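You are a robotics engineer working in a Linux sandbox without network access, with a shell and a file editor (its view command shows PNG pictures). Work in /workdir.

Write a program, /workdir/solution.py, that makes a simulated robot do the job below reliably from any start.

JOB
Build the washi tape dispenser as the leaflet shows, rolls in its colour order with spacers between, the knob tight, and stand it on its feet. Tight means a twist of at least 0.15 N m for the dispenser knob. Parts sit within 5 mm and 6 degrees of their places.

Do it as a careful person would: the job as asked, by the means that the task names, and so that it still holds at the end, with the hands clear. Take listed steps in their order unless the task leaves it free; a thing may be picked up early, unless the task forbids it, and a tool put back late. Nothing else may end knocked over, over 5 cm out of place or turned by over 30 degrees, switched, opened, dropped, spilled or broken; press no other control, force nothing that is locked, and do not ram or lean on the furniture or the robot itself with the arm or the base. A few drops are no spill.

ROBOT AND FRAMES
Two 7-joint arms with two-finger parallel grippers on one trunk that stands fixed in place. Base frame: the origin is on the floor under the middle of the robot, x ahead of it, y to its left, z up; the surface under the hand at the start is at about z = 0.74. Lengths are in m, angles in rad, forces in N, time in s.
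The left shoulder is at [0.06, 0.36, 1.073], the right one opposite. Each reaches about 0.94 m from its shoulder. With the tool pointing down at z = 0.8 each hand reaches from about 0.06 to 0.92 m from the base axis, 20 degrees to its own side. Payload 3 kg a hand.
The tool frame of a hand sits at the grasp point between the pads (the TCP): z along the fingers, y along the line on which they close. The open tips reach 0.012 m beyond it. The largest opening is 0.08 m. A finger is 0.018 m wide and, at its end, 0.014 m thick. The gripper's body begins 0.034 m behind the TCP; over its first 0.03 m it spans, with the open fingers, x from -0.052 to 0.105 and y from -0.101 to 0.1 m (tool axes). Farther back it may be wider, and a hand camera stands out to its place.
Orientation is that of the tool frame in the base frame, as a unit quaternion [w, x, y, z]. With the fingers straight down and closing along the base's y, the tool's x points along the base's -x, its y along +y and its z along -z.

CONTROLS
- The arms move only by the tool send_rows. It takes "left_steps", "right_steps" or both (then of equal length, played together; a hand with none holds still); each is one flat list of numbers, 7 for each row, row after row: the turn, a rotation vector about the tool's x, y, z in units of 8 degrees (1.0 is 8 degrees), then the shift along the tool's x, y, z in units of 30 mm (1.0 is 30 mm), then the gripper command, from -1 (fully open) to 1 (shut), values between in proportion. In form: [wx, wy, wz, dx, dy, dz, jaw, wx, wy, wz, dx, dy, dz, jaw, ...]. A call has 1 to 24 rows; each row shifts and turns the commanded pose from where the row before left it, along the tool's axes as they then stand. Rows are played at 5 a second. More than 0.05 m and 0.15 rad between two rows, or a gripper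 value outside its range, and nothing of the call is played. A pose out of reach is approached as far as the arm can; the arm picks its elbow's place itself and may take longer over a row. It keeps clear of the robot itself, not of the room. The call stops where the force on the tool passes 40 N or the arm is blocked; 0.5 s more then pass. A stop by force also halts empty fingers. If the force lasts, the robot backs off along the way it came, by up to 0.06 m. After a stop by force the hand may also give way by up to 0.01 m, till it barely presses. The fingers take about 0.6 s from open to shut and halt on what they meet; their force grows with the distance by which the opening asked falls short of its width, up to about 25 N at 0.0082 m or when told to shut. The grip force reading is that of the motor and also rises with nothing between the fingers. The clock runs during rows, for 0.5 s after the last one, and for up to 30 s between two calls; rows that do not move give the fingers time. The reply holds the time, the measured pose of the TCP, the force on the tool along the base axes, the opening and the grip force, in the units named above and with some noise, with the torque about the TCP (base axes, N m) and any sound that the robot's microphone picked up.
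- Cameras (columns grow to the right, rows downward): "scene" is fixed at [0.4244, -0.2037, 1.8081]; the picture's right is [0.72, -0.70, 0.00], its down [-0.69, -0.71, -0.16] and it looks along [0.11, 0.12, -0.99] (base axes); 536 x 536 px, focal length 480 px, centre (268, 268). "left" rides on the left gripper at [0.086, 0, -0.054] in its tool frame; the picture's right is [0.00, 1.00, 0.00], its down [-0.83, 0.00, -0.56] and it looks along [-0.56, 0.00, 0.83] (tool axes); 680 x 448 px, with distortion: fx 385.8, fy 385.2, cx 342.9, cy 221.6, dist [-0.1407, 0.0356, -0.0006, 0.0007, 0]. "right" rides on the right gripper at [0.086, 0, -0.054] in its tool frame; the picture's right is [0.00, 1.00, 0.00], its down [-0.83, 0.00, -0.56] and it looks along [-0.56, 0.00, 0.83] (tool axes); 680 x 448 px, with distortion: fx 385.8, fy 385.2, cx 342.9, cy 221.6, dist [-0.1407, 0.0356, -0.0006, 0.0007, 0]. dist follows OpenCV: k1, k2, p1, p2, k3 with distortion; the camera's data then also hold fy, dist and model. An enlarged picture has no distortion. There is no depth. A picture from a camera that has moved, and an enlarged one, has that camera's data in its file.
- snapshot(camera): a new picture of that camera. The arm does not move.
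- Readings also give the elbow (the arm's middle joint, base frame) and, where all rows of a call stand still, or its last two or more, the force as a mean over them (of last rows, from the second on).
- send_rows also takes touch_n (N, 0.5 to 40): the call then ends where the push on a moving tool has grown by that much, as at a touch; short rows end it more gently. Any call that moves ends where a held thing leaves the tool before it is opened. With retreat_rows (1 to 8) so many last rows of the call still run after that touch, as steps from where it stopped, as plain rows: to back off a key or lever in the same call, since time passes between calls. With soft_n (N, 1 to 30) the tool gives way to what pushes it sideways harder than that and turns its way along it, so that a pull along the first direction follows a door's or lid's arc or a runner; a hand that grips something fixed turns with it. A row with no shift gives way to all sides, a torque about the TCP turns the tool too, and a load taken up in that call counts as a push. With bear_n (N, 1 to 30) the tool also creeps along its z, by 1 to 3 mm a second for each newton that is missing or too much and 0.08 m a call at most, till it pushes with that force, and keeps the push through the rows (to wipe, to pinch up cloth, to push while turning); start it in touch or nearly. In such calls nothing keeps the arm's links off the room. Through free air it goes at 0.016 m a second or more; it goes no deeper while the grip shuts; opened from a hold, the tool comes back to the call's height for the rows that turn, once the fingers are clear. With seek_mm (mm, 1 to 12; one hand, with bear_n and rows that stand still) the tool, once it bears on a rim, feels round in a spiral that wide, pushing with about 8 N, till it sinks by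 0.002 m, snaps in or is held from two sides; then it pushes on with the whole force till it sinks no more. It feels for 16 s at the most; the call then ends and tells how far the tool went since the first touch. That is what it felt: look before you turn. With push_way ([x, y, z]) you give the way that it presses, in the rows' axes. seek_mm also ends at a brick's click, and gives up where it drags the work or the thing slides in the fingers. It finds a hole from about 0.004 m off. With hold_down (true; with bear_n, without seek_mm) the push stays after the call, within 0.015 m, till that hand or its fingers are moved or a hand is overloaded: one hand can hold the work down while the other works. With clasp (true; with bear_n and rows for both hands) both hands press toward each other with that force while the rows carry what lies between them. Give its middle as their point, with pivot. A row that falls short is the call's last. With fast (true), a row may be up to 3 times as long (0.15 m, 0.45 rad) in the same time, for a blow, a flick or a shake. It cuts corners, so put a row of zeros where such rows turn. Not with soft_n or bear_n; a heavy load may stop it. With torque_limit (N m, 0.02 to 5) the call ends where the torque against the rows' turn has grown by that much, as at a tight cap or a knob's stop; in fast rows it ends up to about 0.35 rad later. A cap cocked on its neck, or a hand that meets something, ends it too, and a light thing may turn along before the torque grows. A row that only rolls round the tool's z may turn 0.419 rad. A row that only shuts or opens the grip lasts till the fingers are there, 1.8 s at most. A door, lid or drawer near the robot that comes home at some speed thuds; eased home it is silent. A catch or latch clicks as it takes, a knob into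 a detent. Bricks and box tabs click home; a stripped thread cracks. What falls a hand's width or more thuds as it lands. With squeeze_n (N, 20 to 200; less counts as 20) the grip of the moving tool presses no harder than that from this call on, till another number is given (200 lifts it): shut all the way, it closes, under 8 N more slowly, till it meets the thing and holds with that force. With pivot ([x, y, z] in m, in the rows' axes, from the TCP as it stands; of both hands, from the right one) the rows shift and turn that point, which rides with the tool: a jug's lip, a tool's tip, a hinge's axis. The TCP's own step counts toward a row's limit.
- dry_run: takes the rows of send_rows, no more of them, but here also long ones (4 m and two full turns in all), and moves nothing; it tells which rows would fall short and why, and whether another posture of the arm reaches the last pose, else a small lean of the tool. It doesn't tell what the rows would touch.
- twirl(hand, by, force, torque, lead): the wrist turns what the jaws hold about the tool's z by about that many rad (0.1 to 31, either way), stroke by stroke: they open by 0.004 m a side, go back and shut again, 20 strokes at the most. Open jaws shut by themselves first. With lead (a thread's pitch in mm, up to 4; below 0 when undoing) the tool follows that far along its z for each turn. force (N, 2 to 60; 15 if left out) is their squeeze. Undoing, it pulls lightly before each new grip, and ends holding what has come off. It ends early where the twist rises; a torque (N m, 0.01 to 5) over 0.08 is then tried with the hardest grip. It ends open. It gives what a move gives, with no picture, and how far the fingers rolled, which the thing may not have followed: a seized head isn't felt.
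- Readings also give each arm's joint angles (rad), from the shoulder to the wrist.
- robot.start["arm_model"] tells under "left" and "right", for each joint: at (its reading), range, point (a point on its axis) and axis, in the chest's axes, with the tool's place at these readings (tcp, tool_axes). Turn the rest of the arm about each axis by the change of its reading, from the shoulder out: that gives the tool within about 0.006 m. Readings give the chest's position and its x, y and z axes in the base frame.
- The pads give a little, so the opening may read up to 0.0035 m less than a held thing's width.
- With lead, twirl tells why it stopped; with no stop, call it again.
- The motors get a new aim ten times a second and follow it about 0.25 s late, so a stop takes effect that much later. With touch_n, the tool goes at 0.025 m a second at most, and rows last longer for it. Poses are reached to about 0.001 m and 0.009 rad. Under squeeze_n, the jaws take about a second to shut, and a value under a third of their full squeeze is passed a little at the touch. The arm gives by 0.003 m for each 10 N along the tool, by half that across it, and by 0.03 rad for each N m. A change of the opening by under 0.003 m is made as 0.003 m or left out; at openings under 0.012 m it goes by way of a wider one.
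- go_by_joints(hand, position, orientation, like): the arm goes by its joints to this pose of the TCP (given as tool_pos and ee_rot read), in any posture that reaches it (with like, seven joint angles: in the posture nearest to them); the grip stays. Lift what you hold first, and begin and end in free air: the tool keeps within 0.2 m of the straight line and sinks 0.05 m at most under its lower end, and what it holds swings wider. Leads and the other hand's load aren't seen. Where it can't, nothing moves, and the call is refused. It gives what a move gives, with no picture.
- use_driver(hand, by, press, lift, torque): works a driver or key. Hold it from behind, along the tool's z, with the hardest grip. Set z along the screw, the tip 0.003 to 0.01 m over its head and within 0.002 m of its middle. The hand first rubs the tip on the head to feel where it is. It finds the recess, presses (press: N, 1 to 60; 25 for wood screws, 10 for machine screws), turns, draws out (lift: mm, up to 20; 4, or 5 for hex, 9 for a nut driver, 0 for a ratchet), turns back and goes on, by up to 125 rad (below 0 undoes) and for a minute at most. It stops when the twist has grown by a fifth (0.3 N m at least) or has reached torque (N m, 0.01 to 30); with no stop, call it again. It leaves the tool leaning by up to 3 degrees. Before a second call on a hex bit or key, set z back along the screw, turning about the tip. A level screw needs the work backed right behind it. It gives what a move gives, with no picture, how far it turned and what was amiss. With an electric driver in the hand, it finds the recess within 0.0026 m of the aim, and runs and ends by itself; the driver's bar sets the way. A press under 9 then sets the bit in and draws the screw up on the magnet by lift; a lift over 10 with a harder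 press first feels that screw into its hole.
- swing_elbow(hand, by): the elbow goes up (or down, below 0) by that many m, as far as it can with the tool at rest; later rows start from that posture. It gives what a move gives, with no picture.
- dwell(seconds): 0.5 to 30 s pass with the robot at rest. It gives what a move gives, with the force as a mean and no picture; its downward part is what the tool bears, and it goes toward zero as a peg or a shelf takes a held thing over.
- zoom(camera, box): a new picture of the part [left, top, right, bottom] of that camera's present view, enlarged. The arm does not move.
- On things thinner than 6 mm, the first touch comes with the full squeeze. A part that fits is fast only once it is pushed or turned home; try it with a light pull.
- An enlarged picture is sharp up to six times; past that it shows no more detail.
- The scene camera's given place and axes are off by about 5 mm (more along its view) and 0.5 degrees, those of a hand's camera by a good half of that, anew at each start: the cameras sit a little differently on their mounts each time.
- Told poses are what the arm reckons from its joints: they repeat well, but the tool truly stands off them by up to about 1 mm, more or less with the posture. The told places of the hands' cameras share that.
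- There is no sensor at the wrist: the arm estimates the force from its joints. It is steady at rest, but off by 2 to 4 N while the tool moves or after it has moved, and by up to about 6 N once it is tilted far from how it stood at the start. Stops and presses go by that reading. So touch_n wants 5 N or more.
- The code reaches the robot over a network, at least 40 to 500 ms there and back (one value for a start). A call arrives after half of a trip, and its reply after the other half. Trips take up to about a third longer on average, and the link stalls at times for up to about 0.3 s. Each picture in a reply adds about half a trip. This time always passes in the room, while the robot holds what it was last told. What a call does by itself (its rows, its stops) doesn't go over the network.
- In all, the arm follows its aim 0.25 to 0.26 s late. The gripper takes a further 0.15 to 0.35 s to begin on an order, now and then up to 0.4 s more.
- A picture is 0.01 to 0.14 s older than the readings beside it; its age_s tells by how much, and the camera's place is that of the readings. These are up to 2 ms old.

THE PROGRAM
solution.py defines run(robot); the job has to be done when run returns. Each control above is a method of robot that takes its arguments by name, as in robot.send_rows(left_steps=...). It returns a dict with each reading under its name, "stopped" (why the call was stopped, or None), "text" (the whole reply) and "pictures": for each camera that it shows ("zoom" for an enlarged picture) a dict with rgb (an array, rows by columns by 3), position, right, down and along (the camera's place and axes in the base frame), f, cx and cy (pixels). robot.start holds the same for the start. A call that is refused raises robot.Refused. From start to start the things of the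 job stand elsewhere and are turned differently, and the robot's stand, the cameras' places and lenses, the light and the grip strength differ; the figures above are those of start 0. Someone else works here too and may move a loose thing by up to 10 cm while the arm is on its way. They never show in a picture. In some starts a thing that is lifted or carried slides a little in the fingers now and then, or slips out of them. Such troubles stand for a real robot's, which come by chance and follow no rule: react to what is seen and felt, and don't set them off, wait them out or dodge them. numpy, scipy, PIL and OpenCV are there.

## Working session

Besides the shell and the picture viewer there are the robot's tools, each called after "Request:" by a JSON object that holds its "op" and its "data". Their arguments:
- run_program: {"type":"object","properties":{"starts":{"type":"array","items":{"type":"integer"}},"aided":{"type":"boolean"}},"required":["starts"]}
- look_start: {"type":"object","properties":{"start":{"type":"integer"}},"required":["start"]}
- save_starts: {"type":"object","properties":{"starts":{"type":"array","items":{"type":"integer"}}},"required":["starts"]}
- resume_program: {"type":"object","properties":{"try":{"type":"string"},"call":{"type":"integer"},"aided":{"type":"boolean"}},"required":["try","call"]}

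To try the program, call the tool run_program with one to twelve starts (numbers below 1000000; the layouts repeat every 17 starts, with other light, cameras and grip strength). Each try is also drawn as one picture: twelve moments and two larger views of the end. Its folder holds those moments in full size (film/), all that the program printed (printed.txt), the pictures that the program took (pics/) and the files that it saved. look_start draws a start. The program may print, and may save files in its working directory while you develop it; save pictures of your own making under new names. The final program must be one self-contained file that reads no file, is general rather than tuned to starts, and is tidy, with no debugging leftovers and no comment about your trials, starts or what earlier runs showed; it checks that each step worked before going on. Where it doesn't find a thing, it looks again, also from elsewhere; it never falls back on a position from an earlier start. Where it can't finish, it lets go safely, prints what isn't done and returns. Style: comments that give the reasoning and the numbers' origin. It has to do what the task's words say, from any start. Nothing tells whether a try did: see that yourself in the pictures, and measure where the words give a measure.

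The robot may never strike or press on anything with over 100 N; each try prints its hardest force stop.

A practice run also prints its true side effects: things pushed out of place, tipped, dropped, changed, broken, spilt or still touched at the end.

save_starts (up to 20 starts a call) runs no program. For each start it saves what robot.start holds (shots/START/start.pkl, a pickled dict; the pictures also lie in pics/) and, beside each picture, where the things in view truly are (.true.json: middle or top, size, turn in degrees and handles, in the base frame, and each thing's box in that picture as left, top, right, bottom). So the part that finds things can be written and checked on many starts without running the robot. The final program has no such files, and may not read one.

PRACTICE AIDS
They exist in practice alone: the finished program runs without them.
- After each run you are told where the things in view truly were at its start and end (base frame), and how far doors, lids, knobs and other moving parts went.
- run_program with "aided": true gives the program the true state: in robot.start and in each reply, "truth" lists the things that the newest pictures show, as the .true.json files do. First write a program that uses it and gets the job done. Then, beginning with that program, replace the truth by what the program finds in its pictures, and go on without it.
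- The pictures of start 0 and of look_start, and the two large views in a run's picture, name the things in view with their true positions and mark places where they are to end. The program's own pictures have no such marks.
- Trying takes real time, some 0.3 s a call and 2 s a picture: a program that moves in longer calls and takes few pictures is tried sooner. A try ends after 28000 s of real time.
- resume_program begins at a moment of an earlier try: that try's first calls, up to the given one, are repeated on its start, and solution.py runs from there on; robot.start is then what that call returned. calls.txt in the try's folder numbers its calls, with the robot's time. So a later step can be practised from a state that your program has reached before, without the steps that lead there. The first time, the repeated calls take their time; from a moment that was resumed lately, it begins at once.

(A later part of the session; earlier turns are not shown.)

Request:
{"op": "run_program", "data": {"starts": [161,162,163,164,165,166,167,168,169,170,171,172]}}

```text
start 161: the program ran to its end; ended at 636 s after 338 calls; force stops 0; side effects: none; picture: runs/044_start161/film.png
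truly, at the start (base frame, m): dispenser axle middle [0.776, -0.058, 0.808], turned -32.0 degrees; pink washi roll middle [0.707, 0.215, 0.751], turned -92.0 degrees; spacer disc middle [0.617, -0.231, 0.753], turned -97.0 degrees; orange washi roll middle [0.63, 0.297, 0.751], turned -92.0 degrees; spacer disc middle [0.608, -0.311, 0.753], turned -97.0 degrees; yellow washi roll middle [0.705, 0.135, 0.751], turned -92.0 degrees; spacer disc middle [0.598, -0.39, 0.753], turned -97.0 degrees; green washi roll middle [0.625, 0.137, 0.751], turned -92.0 degrees; spacer disc middle [0.697, -0.241, 0.753], turned -97.0 degrees; blue washi roll middle [0.71, 0.295, 0.751], turned -92.0 degrees; spacer disc middle [0.687, -0.32, 0.753], turned -97.0 degrees; purple washi roll middle [0.627, 0.217, 0.751], turned -92.0 degrees; tape rail middle [0.791, 0.262, 0.809], turned -92.0 degrees; dispenser side middle [0.769, -0.325, 0.756], turned 173.0 degrees; dispenser knob middle [0.788, 0.167, 0.753], turned -92.0 degrees; green spacer tray middle [0.689, -0.32, 0.746], turned -97.0 degrees
truly, at the end (base frame, m): dispenser axle middle [0.638, -0.039, 0.768], turned -62.0 degrees; pink washi roll middle [0.69, -0.029, 0.769], turned 115.0 degrees; spacer disc middle [0.682, -0.033, 0.769], turned -65.0 degrees; orange washi roll middle [0.673, -0.037, 0.769], turned -65.0 degrees; spacer disc middle [0.649, -0.048, 0.769], turned -65.0 degrees; yellow washi roll middle [0.657, -0.044, 0.769], turned -65.0 degrees; spacer disc middle [0.616, -0.063, 0.769], turned -65.0 degrees; green washi roll middle [0.641, -0.052, 0.769], turned -65.0 degrees; spacer disc middle [0.665, -0.04, 0.769], turned -65.0 degrees; blue washi roll middle [0.625, -0.059, 0.769], turned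 -65.0 degrees; spacer disc middle [0.633, -0.056, 0.769], turned -65.0 degrees; purple washi roll middle [0.608, -0.067, 0.769], turned 115.0 degrees; tape rail middle [0.63, -0.009, 0.761], turned -66.0 degrees; dispenser side middle [0.59, -0.062, 0.768], turned 115.0 degrees; dispenser knob middle [0.583, -0.079, 0.77], turned 115.0 degrees; green spacer tray middle [0.689, -0.32, 0.746], turned -97.0 degrees

start 162: the program ran to its end; ended at 594 s after 347 calls; force stops 0; side effects: none; picture: runs/044_start162/film.png
truly, at the start (base frame, m): dispenser axle middle [0.703, -0.059, 0.808], turned 26.0 degrees; pink washi roll middle [0.717, 0.283, 0.751], turned -96.0 degrees; spacer disc middle [0.612, -0.198, 0.753], turned -91.0 degrees; orange washi roll middle [0.645, 0.371, 0.751], turned -96.0 degrees; spacer disc middle [0.61, -0.278, 0.753], turned -91.0 degrees; yellow washi roll middle [0.709, 0.204, 0.751], turned -96.0 degrees; spacer disc middle [0.608, -0.358, 0.753], turned -91.0 degrees; green washi roll middle [0.629, 0.212, 0.751], turned -96.0 degrees; spacer disc middle [0.692, -0.2, 0.753], turned -91.0 degrees; blue washi roll middle [0.725, 0.363, 0.751], turned -96.0 degrees; spacer disc middle [0.69, -0.28, 0.753], turned -91.0 degrees; purple washi roll middle [0.637, 0.291, 0.751], turned -96.0 degrees; tape rail middle [0.804, 0.325, 0.809], turned -96.0 degrees; dispenser side middle [0.772, -0.277, 0.756], turned 179.0 degrees; dispenser knob middle [0.794, 0.23, 0.753], turned -96.0 degrees; grey tape tray middle [0.719, 0.283, 0.757], turned -96.0 degrees
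truly, at the end (base frame, m): dispenser axle middle [0.67, 0.01, 0.768], turned -56.0 degrees; pink washi roll middle [0.72, 0.025, 0.769], turned 120.0 degrees; spacer disc middle [0.697, 0.011, 0.769], turned -60.0 degrees; orange washi roll middle [0.705, 0.015, 0.769], turned 120.0 degrees; yellow washi roll middle [0.689, 0.006, 0.769], turned -60.0 degrees; spacer disc middle [0.713, 0.02, 0.769], turned -60.0 degrees; spacer disc middle [0.682, 0.002, 0.769], turned -60.0 degrees; tape rail middle [0.659, 0.039, 0.761], turned -61.0 degrees; dispenser side middle [0.624, -0.017, 0.768], turned 120.0 degrees; dispenser knob middle [0.619, -0.035, 0.77], turned 120.0 degrees; green spacer tray middle [0.692, -0.28, 0.746], turned -91.0 degrees; grey tape tray middle [0.719, 0.283, 0.757], turned -96.0 degrees

start 163: the program ran to its end; ended at 627 s after 348 calls; force stops 0; side effects: none; picture: runs/044_start163/film.png
truly, at the start (base frame, m): dispenser axle middle [0.808, -0.005, 0.808], turned 63.0 degrees; pink washi roll middle [0.752, 0.255, 0.751], turned -93.0 degrees; spacer disc middle [0.652, -0.196, 0.753], turned -90.0 degrees; orange washi roll middle [0.676, 0.339, 0.751], turned -93.0 degrees; spacer disc middle [0.652, -0.276, 0.753], turned -90.0 degrees; yellow washi roll middle [0.747, 0.175, 0.751], turned -93.0 degrees; spacer disc middle [0.652, -0.356, 0.753], turned -90.0 degrees; green washi roll middle [0.667, 0.179, 0.751], turned -93.0 degrees; spacer disc middle [0.732, -0.196, 0.753], turned -90.0 degrees; blue washi roll middle [0.756, 0.335, 0.751], turned -93.0 degrees; spacer disc middle [0.732, -0.276, 0.753], turned -90.0 degrees; purple washi roll middle [0.672, 0.259, 0.751], turned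 -93.0 degrees; tape rail middle [0.836, 0.3, 0.809], turned -93.0 degrees; dispenser side middle [0.814, -0.272, 0.756], turned 180.0 degrees; dispenser knob middle [0.831, 0.205, 0.753], turned -93.0 degrees; grey tape tray middle [0.754, 0.255, 0.757], turned -93.0 degrees
truly, at the end (base frame, m): dispenser axle middle [0.683, -0.003, 0.768], turned -81.0 degrees; pink washi roll middle [0.734, 0.012, 0.769], turned 120.0 degrees; spacer disc middle [0.711, -0.002, 0.769], turned -60.0 degrees; orange washi roll middle [0.718, 0.002, 0.769], turned 120.0 degrees; spacer disc middle [0.679, -0.02, 0.769], turned -60.0 degrees; yellow washi roll middle [0.703, -0.007, 0.769], turned -60.0 degrees; green washi roll middle [0.687, -0.016, 0.769], turned -60.0 degrees; spacer disc middle [0.726, 0.007, 0.769], turned -60.0 degrees; blue washi roll middle [0.672, -0.025, 0.769], turned -60.0 degrees; spacer disc middle [0.695, -0.011, 0.769], turned -60.0 degrees; tape rail middle [0.672, 0.027, 0.761], turned -62.0 degrees; dispenser side middle [0.637, -0.029, 0.768], turned 124.0 degrees; dispenser knob middle [0.632, -0.048, 0.77], turned 120.0 degrees; green spacer tray middle [0.734, -0.276, 0.746], turned -90.0 degrees; grey tape tray middle [0.754, 0.255, 0.757], turned -93.0 degrees

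start 164: the program ran to its end; ended at 589 s after 348 calls; force stops 0; side effects: none; picture: runs/044_start164/film.png
truly, at the start (base frame, m): dispenser axle middle [0.721, 0.001, 0.808], turned 105.0 degrees; pink washi roll middle [0.765, 0.311, 0.751], turned -98.0 degrees; spacer disc middle [0.668, -0.145, 0.753], turned -90.0 degrees; orange washi roll middle [0.697, 0.401, 0.751], turned -98.0 degrees; spacer disc middle [0.668, -0.225, 0.753], turned -90.0 degrees; yellow washi roll middle [0.754, 0.232, 0.751], turned -98.0 degrees; spacer disc middle [0.668, -0.305, 0.753], turned -90.0 degrees; green washi roll middle [0.674, 0.243, 0.751], turned -98.0 degrees; spacer disc middle [0.748, -0.145, 0.753], turned -90.0 degrees; blue washi roll middle [0.776, 0.39, 0.751], turned -98.0 degrees; spacer disc middle [0.748, -0.225, 0.753], turned -90.0 degrees; purple washi roll middle [0.686, 0.322, 0.751], turned -98.0 degrees; tape rail middle [0.853, 0.349, 0.809], turned -98.0 degrees; dispenser side middle [0.83, -0.22, 0.756], turned -180.0 degrees; dispenser knob middle [0.84, 0.255, 0.753], turned -98.0 degrees; green spacer tray middle [0.75, -0.225, 0.746], turned -90.0 degrees
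truly, at the end (base frame, m): dispenser axle middle [0.693, 0.055, 0.768], turned -18.0 degrees; pink washi roll middle [0.742, 0.074, 0.769], turned 124.0 degrees; spacer disc middle [0.72, 0.059, 0.769], turned -56.0 degrees; orange washi roll middle [0.727, 0.064, 0.769], turned 124.0 degrees; spacer disc middle [0.69, 0.038, 0.769], turned -56.0 degrees; yellow washi roll middle [0.712, 0.054, 0.769], turned -56.0 degrees; spacer disc middle [0.675, 0.028, 0.769], turned -56.0 degrees; green washi roll middle [0.698, 0.043, 0.769], turned -56.0 degrees; spacer disc middle [0.735, 0.069, 0.769], turned -56.0 degrees; blue washi roll middle [0.683, 0.033, 0.769], turned -56.0 degrees; spacer disc middle [0.705, 0.049, 0.769], turned -56.0 degrees; purple washi roll middle [0.668, 0.023, 0.769], turned 124.0 degrees; tape rail middle [0.679, 0.085, 0.761], turned -57.0 degrees; dispenser side middle [0.649, 0.026, 0.768], turned 96.0 degrees; dispenser knob middle [0.645, 0.008, 0.77], turned 124.0 degrees; grey tape tray middle [0.767, 0.311, 0.757], turned -98.0 degrees

start 165: the program ran to its end; ended at 633 s after 359 calls; force stops 0; side effects: none; picture: runs/044_start165/film.png
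truly, at the start (base frame, m): dispenser axle middle [0.771, -0.148, 0.808], turned 169.0 degrees; pink washi roll middle [0.689, 0.171, 0.751], turned -93.0 degrees; spacer disc middle [0.618, -0.295, 0.753], turned -90.0 degrees; orange washi roll middle [0.614, 0.255, 0.751], turned -93.0 degrees; spacer disc middle [0.618, -0.375, 0.753], turned -90.0 degrees; yellow washi roll middle [0.685, 0.091, 0.751], turned -93.0 degrees; spacer disc middle [0.618, -0.455, 0.753], turned -90.0 degrees; green washi roll middle [0.605, 0.095, 0.751], turned -93.0 degrees; spacer disc middle [0.698, -0.295, 0.753], turned -90.0 degrees; blue washi roll middle [0.693, 0.251, 0.751], turned -93.0 degrees; spacer disc middle [0.698, -0.375, 0.753], turned -90.0 degrees; purple washi roll middle [0.609, 0.175, 0.751], turned -93.0 degrees; tape rail middle [0.774, 0.217, 0.809], turned -93.0 degrees; dispenser side middle [0.78, -0.37, 0.756], turned 180.0 degrees; dispenser knob middle [0.769, 0.122, 0.753], turned -93.0 degrees; grey tape tray middle [0.691, 0.171, 0.757], turned -93.0 degrees
truly, at the end (base frame, m): dispenser axle middle [0.638, -0.092, 0.768], turned -33.0 degrees; pink washi roll middle [0.69, -0.085, 0.769], turned 112.0 degrees; spacer disc middle [0.682, -0.088, 0.769], turned -68.0 degrees; orange washi roll middle [0.673, -0.091, 0.769], turned 112.0 degrees; spacer disc middle [0.648, -0.101, 0.769], turned -68.0 degrees; yellow washi roll middle [0.657, -0.098, 0.769], turned -68.0 degrees; spacer disc middle [0.615, -0.115, 0.769], turned -68.0 degrees; green washi roll middle [0.64, -0.105, 0.769], turned -68.0 degrees; spacer disc middle [0.665, -0.095, 0.769], turned -68.0 degrees; blue washi roll middle [0.623, -0.111, 0.769], turned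 -68.0 degrees; spacer disc middle [0.632, -0.108, 0.769], turned -68.0 degrees; purple washi roll middle [0.607, -0.118, 0.769], turned 112.0 degrees; tape rail middle [0.631, -0.061, 0.761], turned -69.0 degrees; dispenser side middle [0.589, -0.112, 0.768], turned 99.0 degrees; dispenser knob middle [0.581, -0.128, 0.77], turned 112.0 degrees; green spacer tray middle [0.7, -0.375, 0.746], turned -90.0 degrees

start 166: the program ran to its end; ended at 652 s after 343 calls; force stops 0; side effects: none; picture: runs/044_start166/film.png
truly, at the start (base frame, m): dispenser axle middle [0.759, 0.097, 0.808], turned -128.0 degrees; pink washi roll middle [0.764, 0.364, 0.751], turned -103.0 degrees; spacer disc middle [0.652, -0.096, 0.753], turned -88.0 degrees; orange washi roll middle [0.704, 0.46, 0.751], turned -103.0 degrees; spacer disc middle [0.655, -0.176, 0.753], turned -88.0 degrees; yellow washi roll middle [0.745, 0.286, 0.751], turned -103.0 degrees; spacer disc middle [0.657, -0.256, 0.753], turned -88.0 degrees; green washi roll middle [0.667, 0.304, 0.751], turned -103.0 degrees; spacer disc middle [0.732, -0.093, 0.753], turned -88.0 degrees; blue washi roll middle [0.782, 0.441, 0.751], turned -103.0 degrees; spacer disc middle [0.735, -0.173, 0.753], turned -88.0 degrees; purple washi roll middle [0.686, 0.382, 0.751], turned -103.0 degrees; tape rail middle [0.855, 0.393, 0.809], turned -103.0 degrees; dispenser side middle [0.816, -0.166, 0.756], turned -178.0 degrees; dispenser knob middle [0.833, 0.301, 0.753], turned -103.0 degrees; green spacer tray middle [0.737, -0.173, 0.746], turned -88.0 degrees
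truly, at the end (base frame, m): dispenser axle middle [0.678, 0.107, 0.768], turned -125.0 degrees; pink washi roll middle [0.726, 0.128, 0.769], turned 128.0 degrees; spacer disc middle [0.705, 0.112, 0.77], turned -53.0 degrees; orange washi roll middle [0.712, 0.117, 0.769], turned -56.0 degrees; spacer disc middle [0.676, 0.09, 0.77], turned -52.0 degrees; yellow washi roll middle [0.698, 0.106, 0.77], turned 128.0 degrees; spacer disc middle [0.662, 0.079, 0.77], turned -52.0 degrees; green washi roll middle [0.683, 0.095, 0.77], turned -53.0 degrees; spacer disc middle [0.719, 0.123, 0.769], turned -53.0 degrees; blue washi roll middle [0.669, 0.084, 0.77], turned -53.0 degrees; spacer disc middle [0.69, 0.101, 0.77], turned -52.0 degrees; purple washi roll middle [0.655, 0.073, 0.77], turned 128.0 degrees; tape rail middle [0.663, 0.135, 0.761], turned 130.0 degrees; dispenser side middle [0.636, 0.075, 0.768], turned 162.0 degrees; dispenser knob middle [0.633, 0.056, 0.771], turned 128.0 degrees; grey tape tray middle [0.765, 0.363, 0.757], turned -103.0 degrees

start 167: the program ran to its end; ended at 636 s after 364 calls; force stops 0; side effects: none; picture: runs/044_start167/film.png
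truly, at the start (base frame, m): dispenser axle middle [0.838, -0.109, 0.808], turned -24.0 degrees; pink washi roll middle [0.735, 0.236, 0.751], turned -95.0 degrees; spacer disc middle [0.671, -0.248, 0.753], turned -91.0 degrees; orange washi roll middle [0.662, 0.322, 0.751], turned -95.0 degrees; spacer disc middle [0.67, -0.328, 0.753], turned -91.0 degrees; yellow washi roll middle [0.729, 0.156, 0.751], turned -95.0 degrees; spacer disc middle [0.668, -0.408, 0.753], turned -91.0 degrees; green washi roll middle [0.649, 0.163, 0.751], turned -95.0 degrees; spacer disc middle [0.751, -0.25, 0.753], turned -91.0 degrees; blue washi roll middle [0.742, 0.316, 0.751], turned -95.0 degrees; spacer disc middle [0.75, -0.33, 0.753], turned -91.0 degrees; purple washi roll middle [0.656, 0.243, 0.751], turned -95.0 degrees; tape rail middle [0.821, 0.279, 0.809], turned -95.0 degrees; dispenser side middle [0.832, -0.326, 0.756], turned 179.0 degrees; dispenser knob middle [0.813, 0.184, 0.753], turned -95.0 degrees; grey tape tray middle [0.737, 0.236, 0.757], turned -95.0 degrees
truly, at the end (base frame, m): dispenser axle middle [0.681, -0.033, 0.768], turned -53.0 degrees; pink washi roll middle [0.733, -0.021, 0.769], turned 117.0 degrees; spacer disc middle [0.725, -0.025, 0.769], turned -62.0 degrees; orange washi roll middle [0.717, -0.029, 0.769], turned 118.0 degrees; spacer disc middle [0.693, -0.042, 0.769], turned -62.0 degrees; yellow washi roll middle [0.701, -0.037, 0.769], turned -62.0 degrees; spacer disc middle [0.661, -0.058, 0.769], turned -62.0 degrees; green washi roll middle [0.685, -0.046, 0.769], turned -62.0 degrees; spacer disc middle [0.709, -0.033, 0.769], turned -62.0 degrees; blue washi roll middle [0.669, -0.054, 0.769], turned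 -62.0 degrees; spacer disc middle [0.677, -0.05, 0.769], turned -62.0 degrees; purple washi roll middle [0.653, -0.062, 0.769], turned 117.0 degrees; tape rail middle [0.672, -0.003, 0.761], turned -63.0 degrees; dispenser side middle [0.635, -0.058, 0.768], turned 102.0 degrees; dispenser knob middle [0.629, -0.075, 0.77], turned 117.0 degrees; green spacer tray middle [0.752, -0.33, 0.746], turned -91.0 degrees

start 168: the program ran to its end; ended at 611 s after 352 calls; force stops 0; side effects: none; picture: runs/044_start168/film.png
truly, at the start (base frame, m): dispenser axle middle [0.735, 0.135, 0.808], turned 148.0 degrees; pink washi roll middle [0.767, 0.371, 0.751], turned -92.0 degrees; spacer disc middle [0.714, -0.087, 0.753], turned -93.0 degrees; orange washi roll middle [0.691, 0.454, 0.751], turned -92.0 degrees; spacer disc middle [0.71, -0.167, 0.753], turned -93.0 degrees; yellow washi roll middle [0.764, 0.291, 0.751], turned -92.0 degrees; spacer disc middle [0.706, -0.247, 0.753], turned -93.0 degrees; green washi roll middle [0.684, 0.294, 0.751], turned -92.0 degrees; spacer disc middle [0.794, -0.091, 0.753], turned -93.0 degrees; blue washi roll middle [0.771, 0.451, 0.751], turned -92.0 degrees; spacer disc middle [0.79, -0.171, 0.753], turned -93.0 degrees; purple washi roll middle [0.687, 0.374, 0.751], turned -92.0 degrees; tape rail middle [0.851, 0.418, 0.809], turned -92.0 degrees; dispenser side middle [0.872, -0.17, 0.756], turned 177.0 degrees; dispenser knob middle [0.848, 0.323, 0.753], turned -92.0 degrees; green spacer tray middle [0.792, -0.171, 0.746], turned -93.0 degrees
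truly, at the end (base frame, m): dispenser axle middle [0.718, 0.105, 0.768], turned -118.0 degrees; pink washi roll middle [0.766, 0.128, 0.769], turned 129.0 degrees; spacer disc middle [0.758, 0.122, 0.769], turned -51.0 degrees; orange washi roll middle [0.751, 0.116, 0.769], turned 129.0 degrees; spacer disc middle [0.73, 0.099, 0.769], turned -51.0 degrees; yellow washi roll middle [0.737, 0.105, 0.769], turned -52.0 degrees; spacer disc middle [0.702, 0.077, 0.77], turned -51.0 degrees; green washi roll middle [0.723, 0.094, 0.769], turned -52.0 degrees; spacer disc middle [0.744, 0.111, 0.77], turned -52.0 degrees; blue washi roll middle [0.709, 0.082, 0.77], turned -52.0 degrees; spacer disc middle [0.716, 0.088, 0.77], turned -51.0 degrees; purple washi roll middle [0.695, 0.071, 0.77], turned 129.0 degrees; tape rail middle [0.702, 0.133, 0.761], turned -54.0 degrees; dispenser side middle [0.677, 0.072, 0.768], turned 160.0 degrees; dispenser knob middle [0.674, 0.054, 0.771], turned 129.0 degrees; grey tape tray middle [0.769, 0.371, 0.757], turned -92.0 degrees

start 169: the program ran to its end; ended at 723 s after 357 calls; force stops 0; side effects: none; picture: runs/044_start169/film.png
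truly, at the start (base frame, m): dispenser axle middle [0.712, 0.131, 0.808], turned -6.0 degrees; pink washi roll middle [0.657, 0.368, 0.751], turned -83.0 degrees; spacer disc middle [0.566, -0.082, 0.753], turned -91.0 degrees; orange washi roll middle [0.568, 0.437, 0.751], turned -83.0 degrees; spacer disc middle [0.565, -0.162, 0.753], turned -91.0 degrees; yellow washi roll middle [0.667, 0.288, 0.751], turned -83.0 degrees; spacer disc middle [0.563, -0.242, 0.753], turned -91.0 degrees; green washi roll middle [0.588, 0.278, 0.751], turned -83.0 degrees; spacer disc middle [0.646, -0.083, 0.753], turned -91.0 degrees; blue washi roll middle [0.647, 0.447, 0.751], turned -83.0 degrees; spacer disc middle [0.645, -0.163, 0.753], turned -91.0 degrees; purple washi roll middle [0.578, 0.357, 0.751], turned -83.0 degrees; tape rail middle [0.732, 0.427, 0.809], turned -83.0 degrees; dispenser side middle [0.727, -0.16, 0.756], turned 179.0 degrees; dispenser knob middle [0.744, 0.333, 0.753], turned -83.0 degrees; grey tape tray middle [0.659, 0.368, 0.757], turned -83.0 degrees
truly, at the end (base frame, m): dispenser axle middle [0.594, 0.106, 0.768], turned -9.0 degrees; pink washi roll middle [0.644, 0.125, 0.769], turned 125.0 degrees; spacer disc middle [0.636, 0.12, 0.769], turned -55.0 degrees; orange washi roll middle [0.629, 0.115, 0.769], turned 125.0 degrees; spacer disc middle [0.607, 0.099, 0.769], turned -55.0 degrees; yellow washi roll middle [0.614, 0.104, 0.769], turned -55.0 degrees; spacer disc middle [0.577, 0.078, 0.769], turned -55.0 degrees; green washi roll middle [0.6, 0.094, 0.769], turned -55.0 degrees; spacer disc middle [0.622, 0.109, 0.769], turned -55.0 degrees; blue washi roll middle [0.585, 0.084, 0.769], turned -55.0 degrees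; spacer disc middle [0.592, 0.089, 0.769], turned -55.0 degrees; purple washi roll middle [0.57, 0.073, 0.769], turned 125.0 degrees; tape rail middle [0.581, 0.135, 0.762], turned -57.0 degrees; dispenser side middle [0.551, 0.076, 0.768], turned 117.0 degrees; dispenser knob middle [0.547, 0.058, 0.77], turned 125.0 degrees; green spacer tray middle [0.647, -0.163, 0.746], turned -91.0 degrees
Trying again to fit the side: the arm was stopped on its way.
Trying again to fit the side: the part has slipped out of the fingers.

start 170: the program ran to its end; ended at 598 s after 346 calls; force stops 0; side effects: none; picture: runs/044_start170/film.png
truly, at the start (base frame, m): dispenser axle middle [0.788, -0.09, 0.808], turned -53.0 degrees; pink washi roll middle [0.731, 0.186, 0.751], turned -95.0 degrees; spacer disc middle [0.613, -0.286, 0.753], turned -90.0 degrees; orange washi roll middle [0.659, 0.273, 0.751], turned -95.0 degrees; spacer disc middle [0.612, -0.366, 0.753], turned -90.0 degrees; yellow washi roll middle [0.724, 0.106, 0.751], turned -95.0 degrees; spacer disc middle [0.612, -0.446, 0.753], turned -90.0 degrees; green washi roll middle [0.645, 0.114, 0.751], turned -95.0 degrees; spacer disc middle [0.693, -0.287, 0.753], turned -90.0 degrees; blue washi roll middle [0.738, 0.266, 0.751], turned -95.0 degrees; spacer disc middle [0.692, -0.367, 0.753], turned -90.0 degrees; purple washi roll middle [0.652, 0.193, 0.751], turned -95.0 degrees; tape rail middle [0.818, 0.229, 0.809], turned -95.0 degrees; dispenser side middle [0.774, -0.362, 0.756], turned 180.0 degrees; dispenser knob middle [0.809, 0.134, 0.753], turned -95.0 degrees; green spacer tray middle [0.694, -0.367, 0.746], turned -90.0 degrees
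truly, at the end (base frame, m): dispenser axle middle [0.653, -0.075, 0.768], turned -123.0 degrees; pink washi roll middle [0.705, -0.066, 0.769], turned 114.0 degrees; spacer disc middle [0.681, -0.077, 0.769], turned -66.0 degrees; orange washi roll middle [0.689, -0.073, 0.769], turned -66.0 degrees; spacer disc middle [0.648, -0.092, 0.77], turned -66.0 degrees; yellow washi roll middle [0.672, -0.081, 0.769], turned -66.0 degrees; spacer disc middle [0.631, -0.099, 0.769], turned -66.0 degrees; green washi roll middle [0.656, -0.088, 0.769], turned -79.0 degrees; spacer disc middle [0.697, -0.07, 0.769], turned -66.0 degrees; blue washi roll middle [0.64, -0.095, 0.77], turned -66.0 degrees; spacer disc middle [0.664, -0.084, 0.769], turned -66.0 degrees; purple washi roll middle [0.623, -0.103, 0.77], turned 114.0 degrees; tape rail middle [0.646, -0.045, 0.761], turned -66.0 degrees; dispenser side middle [0.605, -0.097, 0.768], turned -135.0 degrees; dispenser knob middle [0.598, -0.114, 0.77], turned 114.0 degrees; green spacer tray middle [0.694, -0.367, 0.746], turned -90.0 degrees

start 171: the program ran to its end; ended at 579 s after 340 calls; force stops 0; side effects: none; picture: runs/044_start171/film.png
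truly, at the start (base frame, m): dispenser axle middle [0.556, 0.09, 0.808], turned 51.0 degrees; pink washi roll middle [0.586, 0.367, 0.751], turned -85.0 degrees; spacer disc middle [0.529, -0.088, 0.753], turned -96.0 degrees; orange washi roll middle [0.499, 0.44, 0.751], turned -85.0 degrees; spacer disc middle [0.521, -0.167, 0.753], turned -96.0 degrees; yellow washi roll middle [0.593, 0.288, 0.751], turned -85.0 degrees; spacer disc middle [0.513, -0.247, 0.753], turned -96.0 degrees; green washi roll middle [0.514, 0.28, 0.751], turned -85.0 degrees; spacer disc middle [0.609, -0.096, 0.753], turned -96.0 degrees; blue washi roll middle [0.579, 0.447, 0.751], turned -85.0 degrees; spacer disc middle [0.601, -0.175, 0.753], turned -96.0 degrees; purple washi roll middle [0.506, 0.36, 0.751], turned -85.0 degrees; tape rail middle [0.663, 0.425, 0.809], turned -85.0 degrees; dispenser side middle [0.683, -0.179, 0.756], turned 174.0 degrees; dispenser knob middle [0.672, 0.33, 0.753], turned -85.0 degrees; grey tape tray middle [0.588, 0.367, 0.757], turned -85.0 degrees
truly, at the end (base frame, m): dispenser axle middle [0.574, 0.103, 0.768], turned -116.0 degrees; pink washi roll middle [0.624, 0.121, 0.769], turned 124.0 degrees; spacer disc middle [0.616, 0.116, 0.769], turned -56.0 degrees; orange washi roll middle [0.609, 0.111, 0.769], turned 124.0 degrees; spacer disc middle [0.586, 0.096, 0.769], turned -57.0 degrees; yellow washi roll middle [0.594, 0.101, 0.769], turned -59.0 degrees; spacer disc middle [0.556, 0.076, 0.77], turned -57.0 degrees; green washi roll middle [0.579, 0.091, 0.769], turned 133.0 degrees; spacer disc middle [0.601, 0.106, 0.769], turned -57.0 degrees; blue washi roll middle [0.564, 0.081, 0.77], turned -58.0 degrees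; spacer disc middle [0.571, 0.086, 0.77], turned -57.0 degrees; purple washi roll middle [0.549, 0.071, 0.769], turned 124.0 degrees; tape rail middle [0.561, 0.132, 0.761], turned -57.0 degrees; dispenser side middle [0.53, 0.074, 0.768], turned 151.0 degrees; dispenser knob middle [0.526, 0.056, 0.77], turned 124.0 degrees; grey tape tray middle [0.588, 0.367, 0.757], turned -85.0 degrees

start 172: the program ran to its end; ended at 748 s after 346 calls; force stops 0; side effects: none; picture: runs/044_start172/film.png
truly, at the start (base frame, m): dispenser axle middle [0.572, -0.013, 0.808], turned 11.0 degrees; pink washi roll middle [0.606, 0.262, 0.751], turned -85.0 degrees; spacer disc middle [0.536, -0.197, 0.753], turned -88.0 degrees; orange washi roll middle [0.52, 0.335, 0.751], turned -85.0 degrees; spacer disc middle [0.539, -0.277, 0.753], turned -88.0 degrees; yellow washi roll middle [0.613, 0.182, 0.751], turned -85.0 degrees; spacer disc middle [0.542, -0.357, 0.753], turned -88.0 degrees; green washi roll middle [0.534, 0.176, 0.751], turned -85.0 degrees; spacer disc middle [0.616, -0.195, 0.753], turned -88.0 degrees; blue washi roll middle [0.6, 0.342, 0.751], turned -85.0 degrees; spacer disc middle [0.619, -0.275, 0.753], turned -88.0 degrees; purple washi roll middle [0.527, 0.255, 0.751], turned -85.0 degrees; tape rail middle [0.684, 0.319, 0.809], turned -85.0 degrees; dispenser side middle [0.701, -0.267, 0.756], turned -178.0 degrees; dispenser knob middle [0.692, 0.224, 0.753], turned -85.0 degrees; grey tape tray middle [0.608, 0.262, 0.757], turned -85.0 degrees
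truly, at the end (base frame, m): dispenser axle middle [0.598, 0.002, 0.768], turned -129.0 degrees; pink washi roll middle [0.65, 0.013, 0.769], turned 117.0 degrees; spacer disc middle [0.626, 0.001, 0.769], turned -64.0 degrees; orange washi roll middle [0.634, 0.005, 0.769], turned -65.0 degrees; spacer disc middle [0.594, -0.015, 0.769], turned -64.0 degrees; yellow washi roll middle [0.618, -0.003, 0.769], turned -64.0 degrees; spacer disc middle [0.578, -0.023, 0.77], turned -63.0 degrees; green washi roll middle [0.602, -0.011, 0.77], turned -65.0 degrees; spacer disc middle [0.642, 0.009, 0.769], turned -64.0 degrees; blue washi roll middle [0.586, -0.019, 0.769], turned -64.0 degrees; spacer disc middle [0.61, -0.007, 0.769], turned -64.0 degrees; purple washi roll middle [0.57, -0.027, 0.77], turned 118.0 degrees; tape rail middle [0.589, 0.032, 0.761], turned -65.0 degrees; dispenser side middle [0.551, -0.022, 0.768], turned 138.0 degrees; dispenser knob middle [0.545, -0.039, 0.77], turned 117.0 degrees; grey tape tray middle [0.608, 0.262, 0.757], turned -85.0 degrees
```

```bash
cd /workdir && python - <<'E'
import cv2,glob,numpy as np
ims=[]
for s in range(161,173):
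    f=sorted(glob.glob(f'runs/044_start{s}/pics/*.png'))[-1]
    im=cv2.imread(f)[40:360,150:530].copy(); cv2.putText(im,str(s),(5,25),0,.8,(0,0,255),2); ims.append(im)
cv2.imwrite('/tmp/ends44.png',np.vstack([np.hstack(ims[i:i+4]) for i in (0,4,8)]))
E
cat runs/044_*/printed.txt; ls runs/044_start169/pics | grep png | tr '\n' ' '; cmp solution.py keep/final_044.py && echo same
```

```text
Trying again to fit the side: the arm was stopped on its way.
Trying again to fit the side: the part has slipped out of the fingers.
000_left.png 000_right.png 000_scene.png 004_left.png 006_left.png 009_left.png 011_left.png 014_left.png 016_left.png 019_left.png 022_right.png 025_right.png 027_right.png 030_right.png 032_right.png 035_right.png 037_right.png 041_left.png 044_left.png 054_left.png 057_left.png 064_left.png 070_zoom.png 074_right.png 080_right.png 086_zoom.png 089_left.png 096_left.png 102_zoom.png 105_right.png 111_right.png 117_zoom.png 121_left.png 127_left.png 132_zoom.png 136_right.png 142_right.png 147_zoom.png 151_left.png 157_left.png 162_zoom.png 166_right.png 171_right.png 177_zoom.png 180_left.png 186_left.png 191_zoom.png 195_right.png 200_right.png 206_zoom.png 209_left.png 215_left.png 220_zoom.png 222_left.png 228_left.png 231_zoom.png 232_zoom.png 234_zoom.png 246_zoom.png 249_right.png 258_right.png 259_zoom.png 262_right.png 267_right.png 268_zoom.png 269_zoom.png 272_zoom.png 277_zoom.png 280_left.png 286_left.png 287_zoom.png 289_zoom.png 300_zoom.png 302_left.png 312_left.png 321_left.png 329_left.png 338_left.png 346_left.png 355_left.png 364_left.png 372_left.png 380_left.png 382_left.png 390_left.png 392_left.png 404_right.png same
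```

View /tmp/ends44.png

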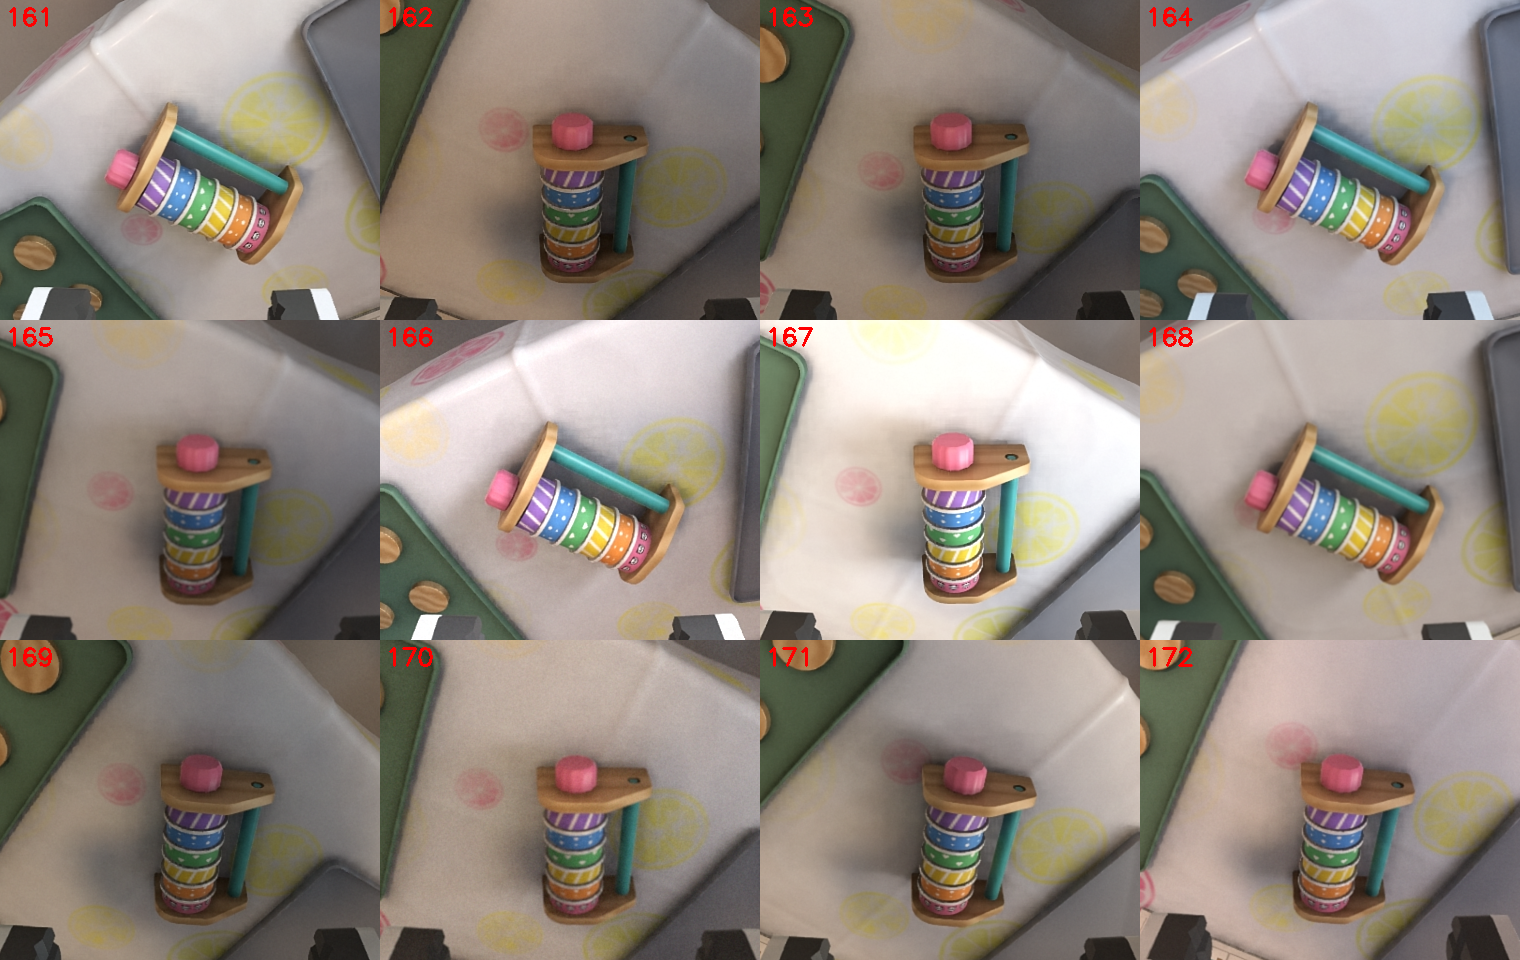

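```bash
cd /workdir && python - <<'E'
import cv2,glob,numpy as np
ims=[]
for n in ('249_right','258_right','259_zoom','262_right','267_right','280_left'):
    im=cv2.resize(cv2.imread(f'runs/044_start169/pics/{n}.png'),(510,336)); cv2.putText(im,n,(5,25),0,.8,(0,0,255),2); ims.append(im)
cv2.imwrite('/tmp/s169.png',np.vstack([np.hstack(ims[i:i+3]) for i in (0,3)]))
E
sed -n 210,240p runs/044_start169/calls.txt | tr '\n' ';'
```

```text
210 389.7 s send_rows;211 393.9 s send_rows;212 394.2 s snapshot;213 395.7 s send_rows;214 397.1 s send_rows;215 399.4 s send_rows;216 401.0 s send_rows;217 402.4 s send_rows;218 403.7 s send_rows;219 407.4 s send_rows;220 407.7 s snapshot;221 417.5 s zoom;222 433.9 s send_rows;223 434.2 s snapshot;224 445.1 s send_rows;225 446.5 s send_rows;226 448.7 s send_rows;227 453.1 s send_rows;228 453.4 s snapshot;229 454.7 s zoom;230 455.3 s zoom;231 457.6 s send_rows;232 457.9 s zoom;233 459.2 s send_rows;234 462.4 s send_rows;235 463.8 s send_rows;236 465.4 s send_rows;237 465.6 s zoom;238 468.9 s send_rows;239 472.2 s send_rows;240 472.5 s snapshot;
```

View /tmp/s169.png

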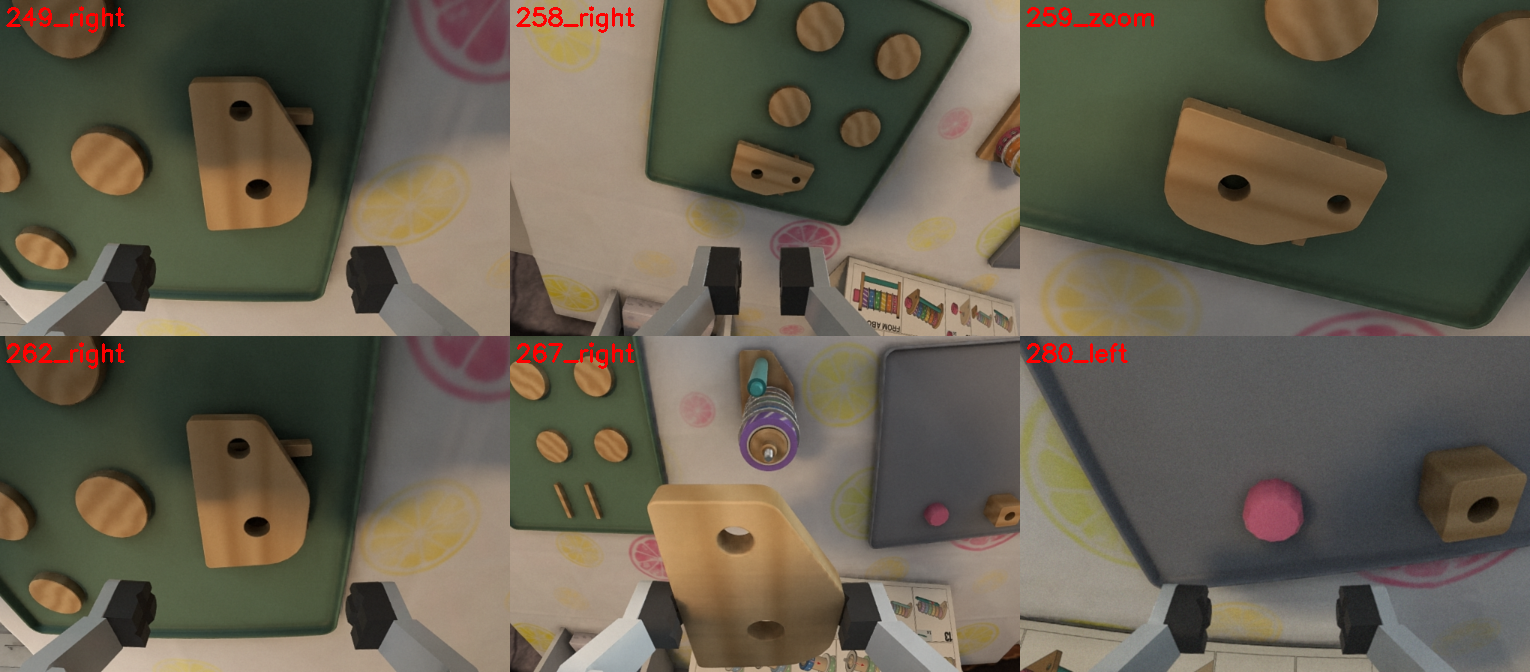

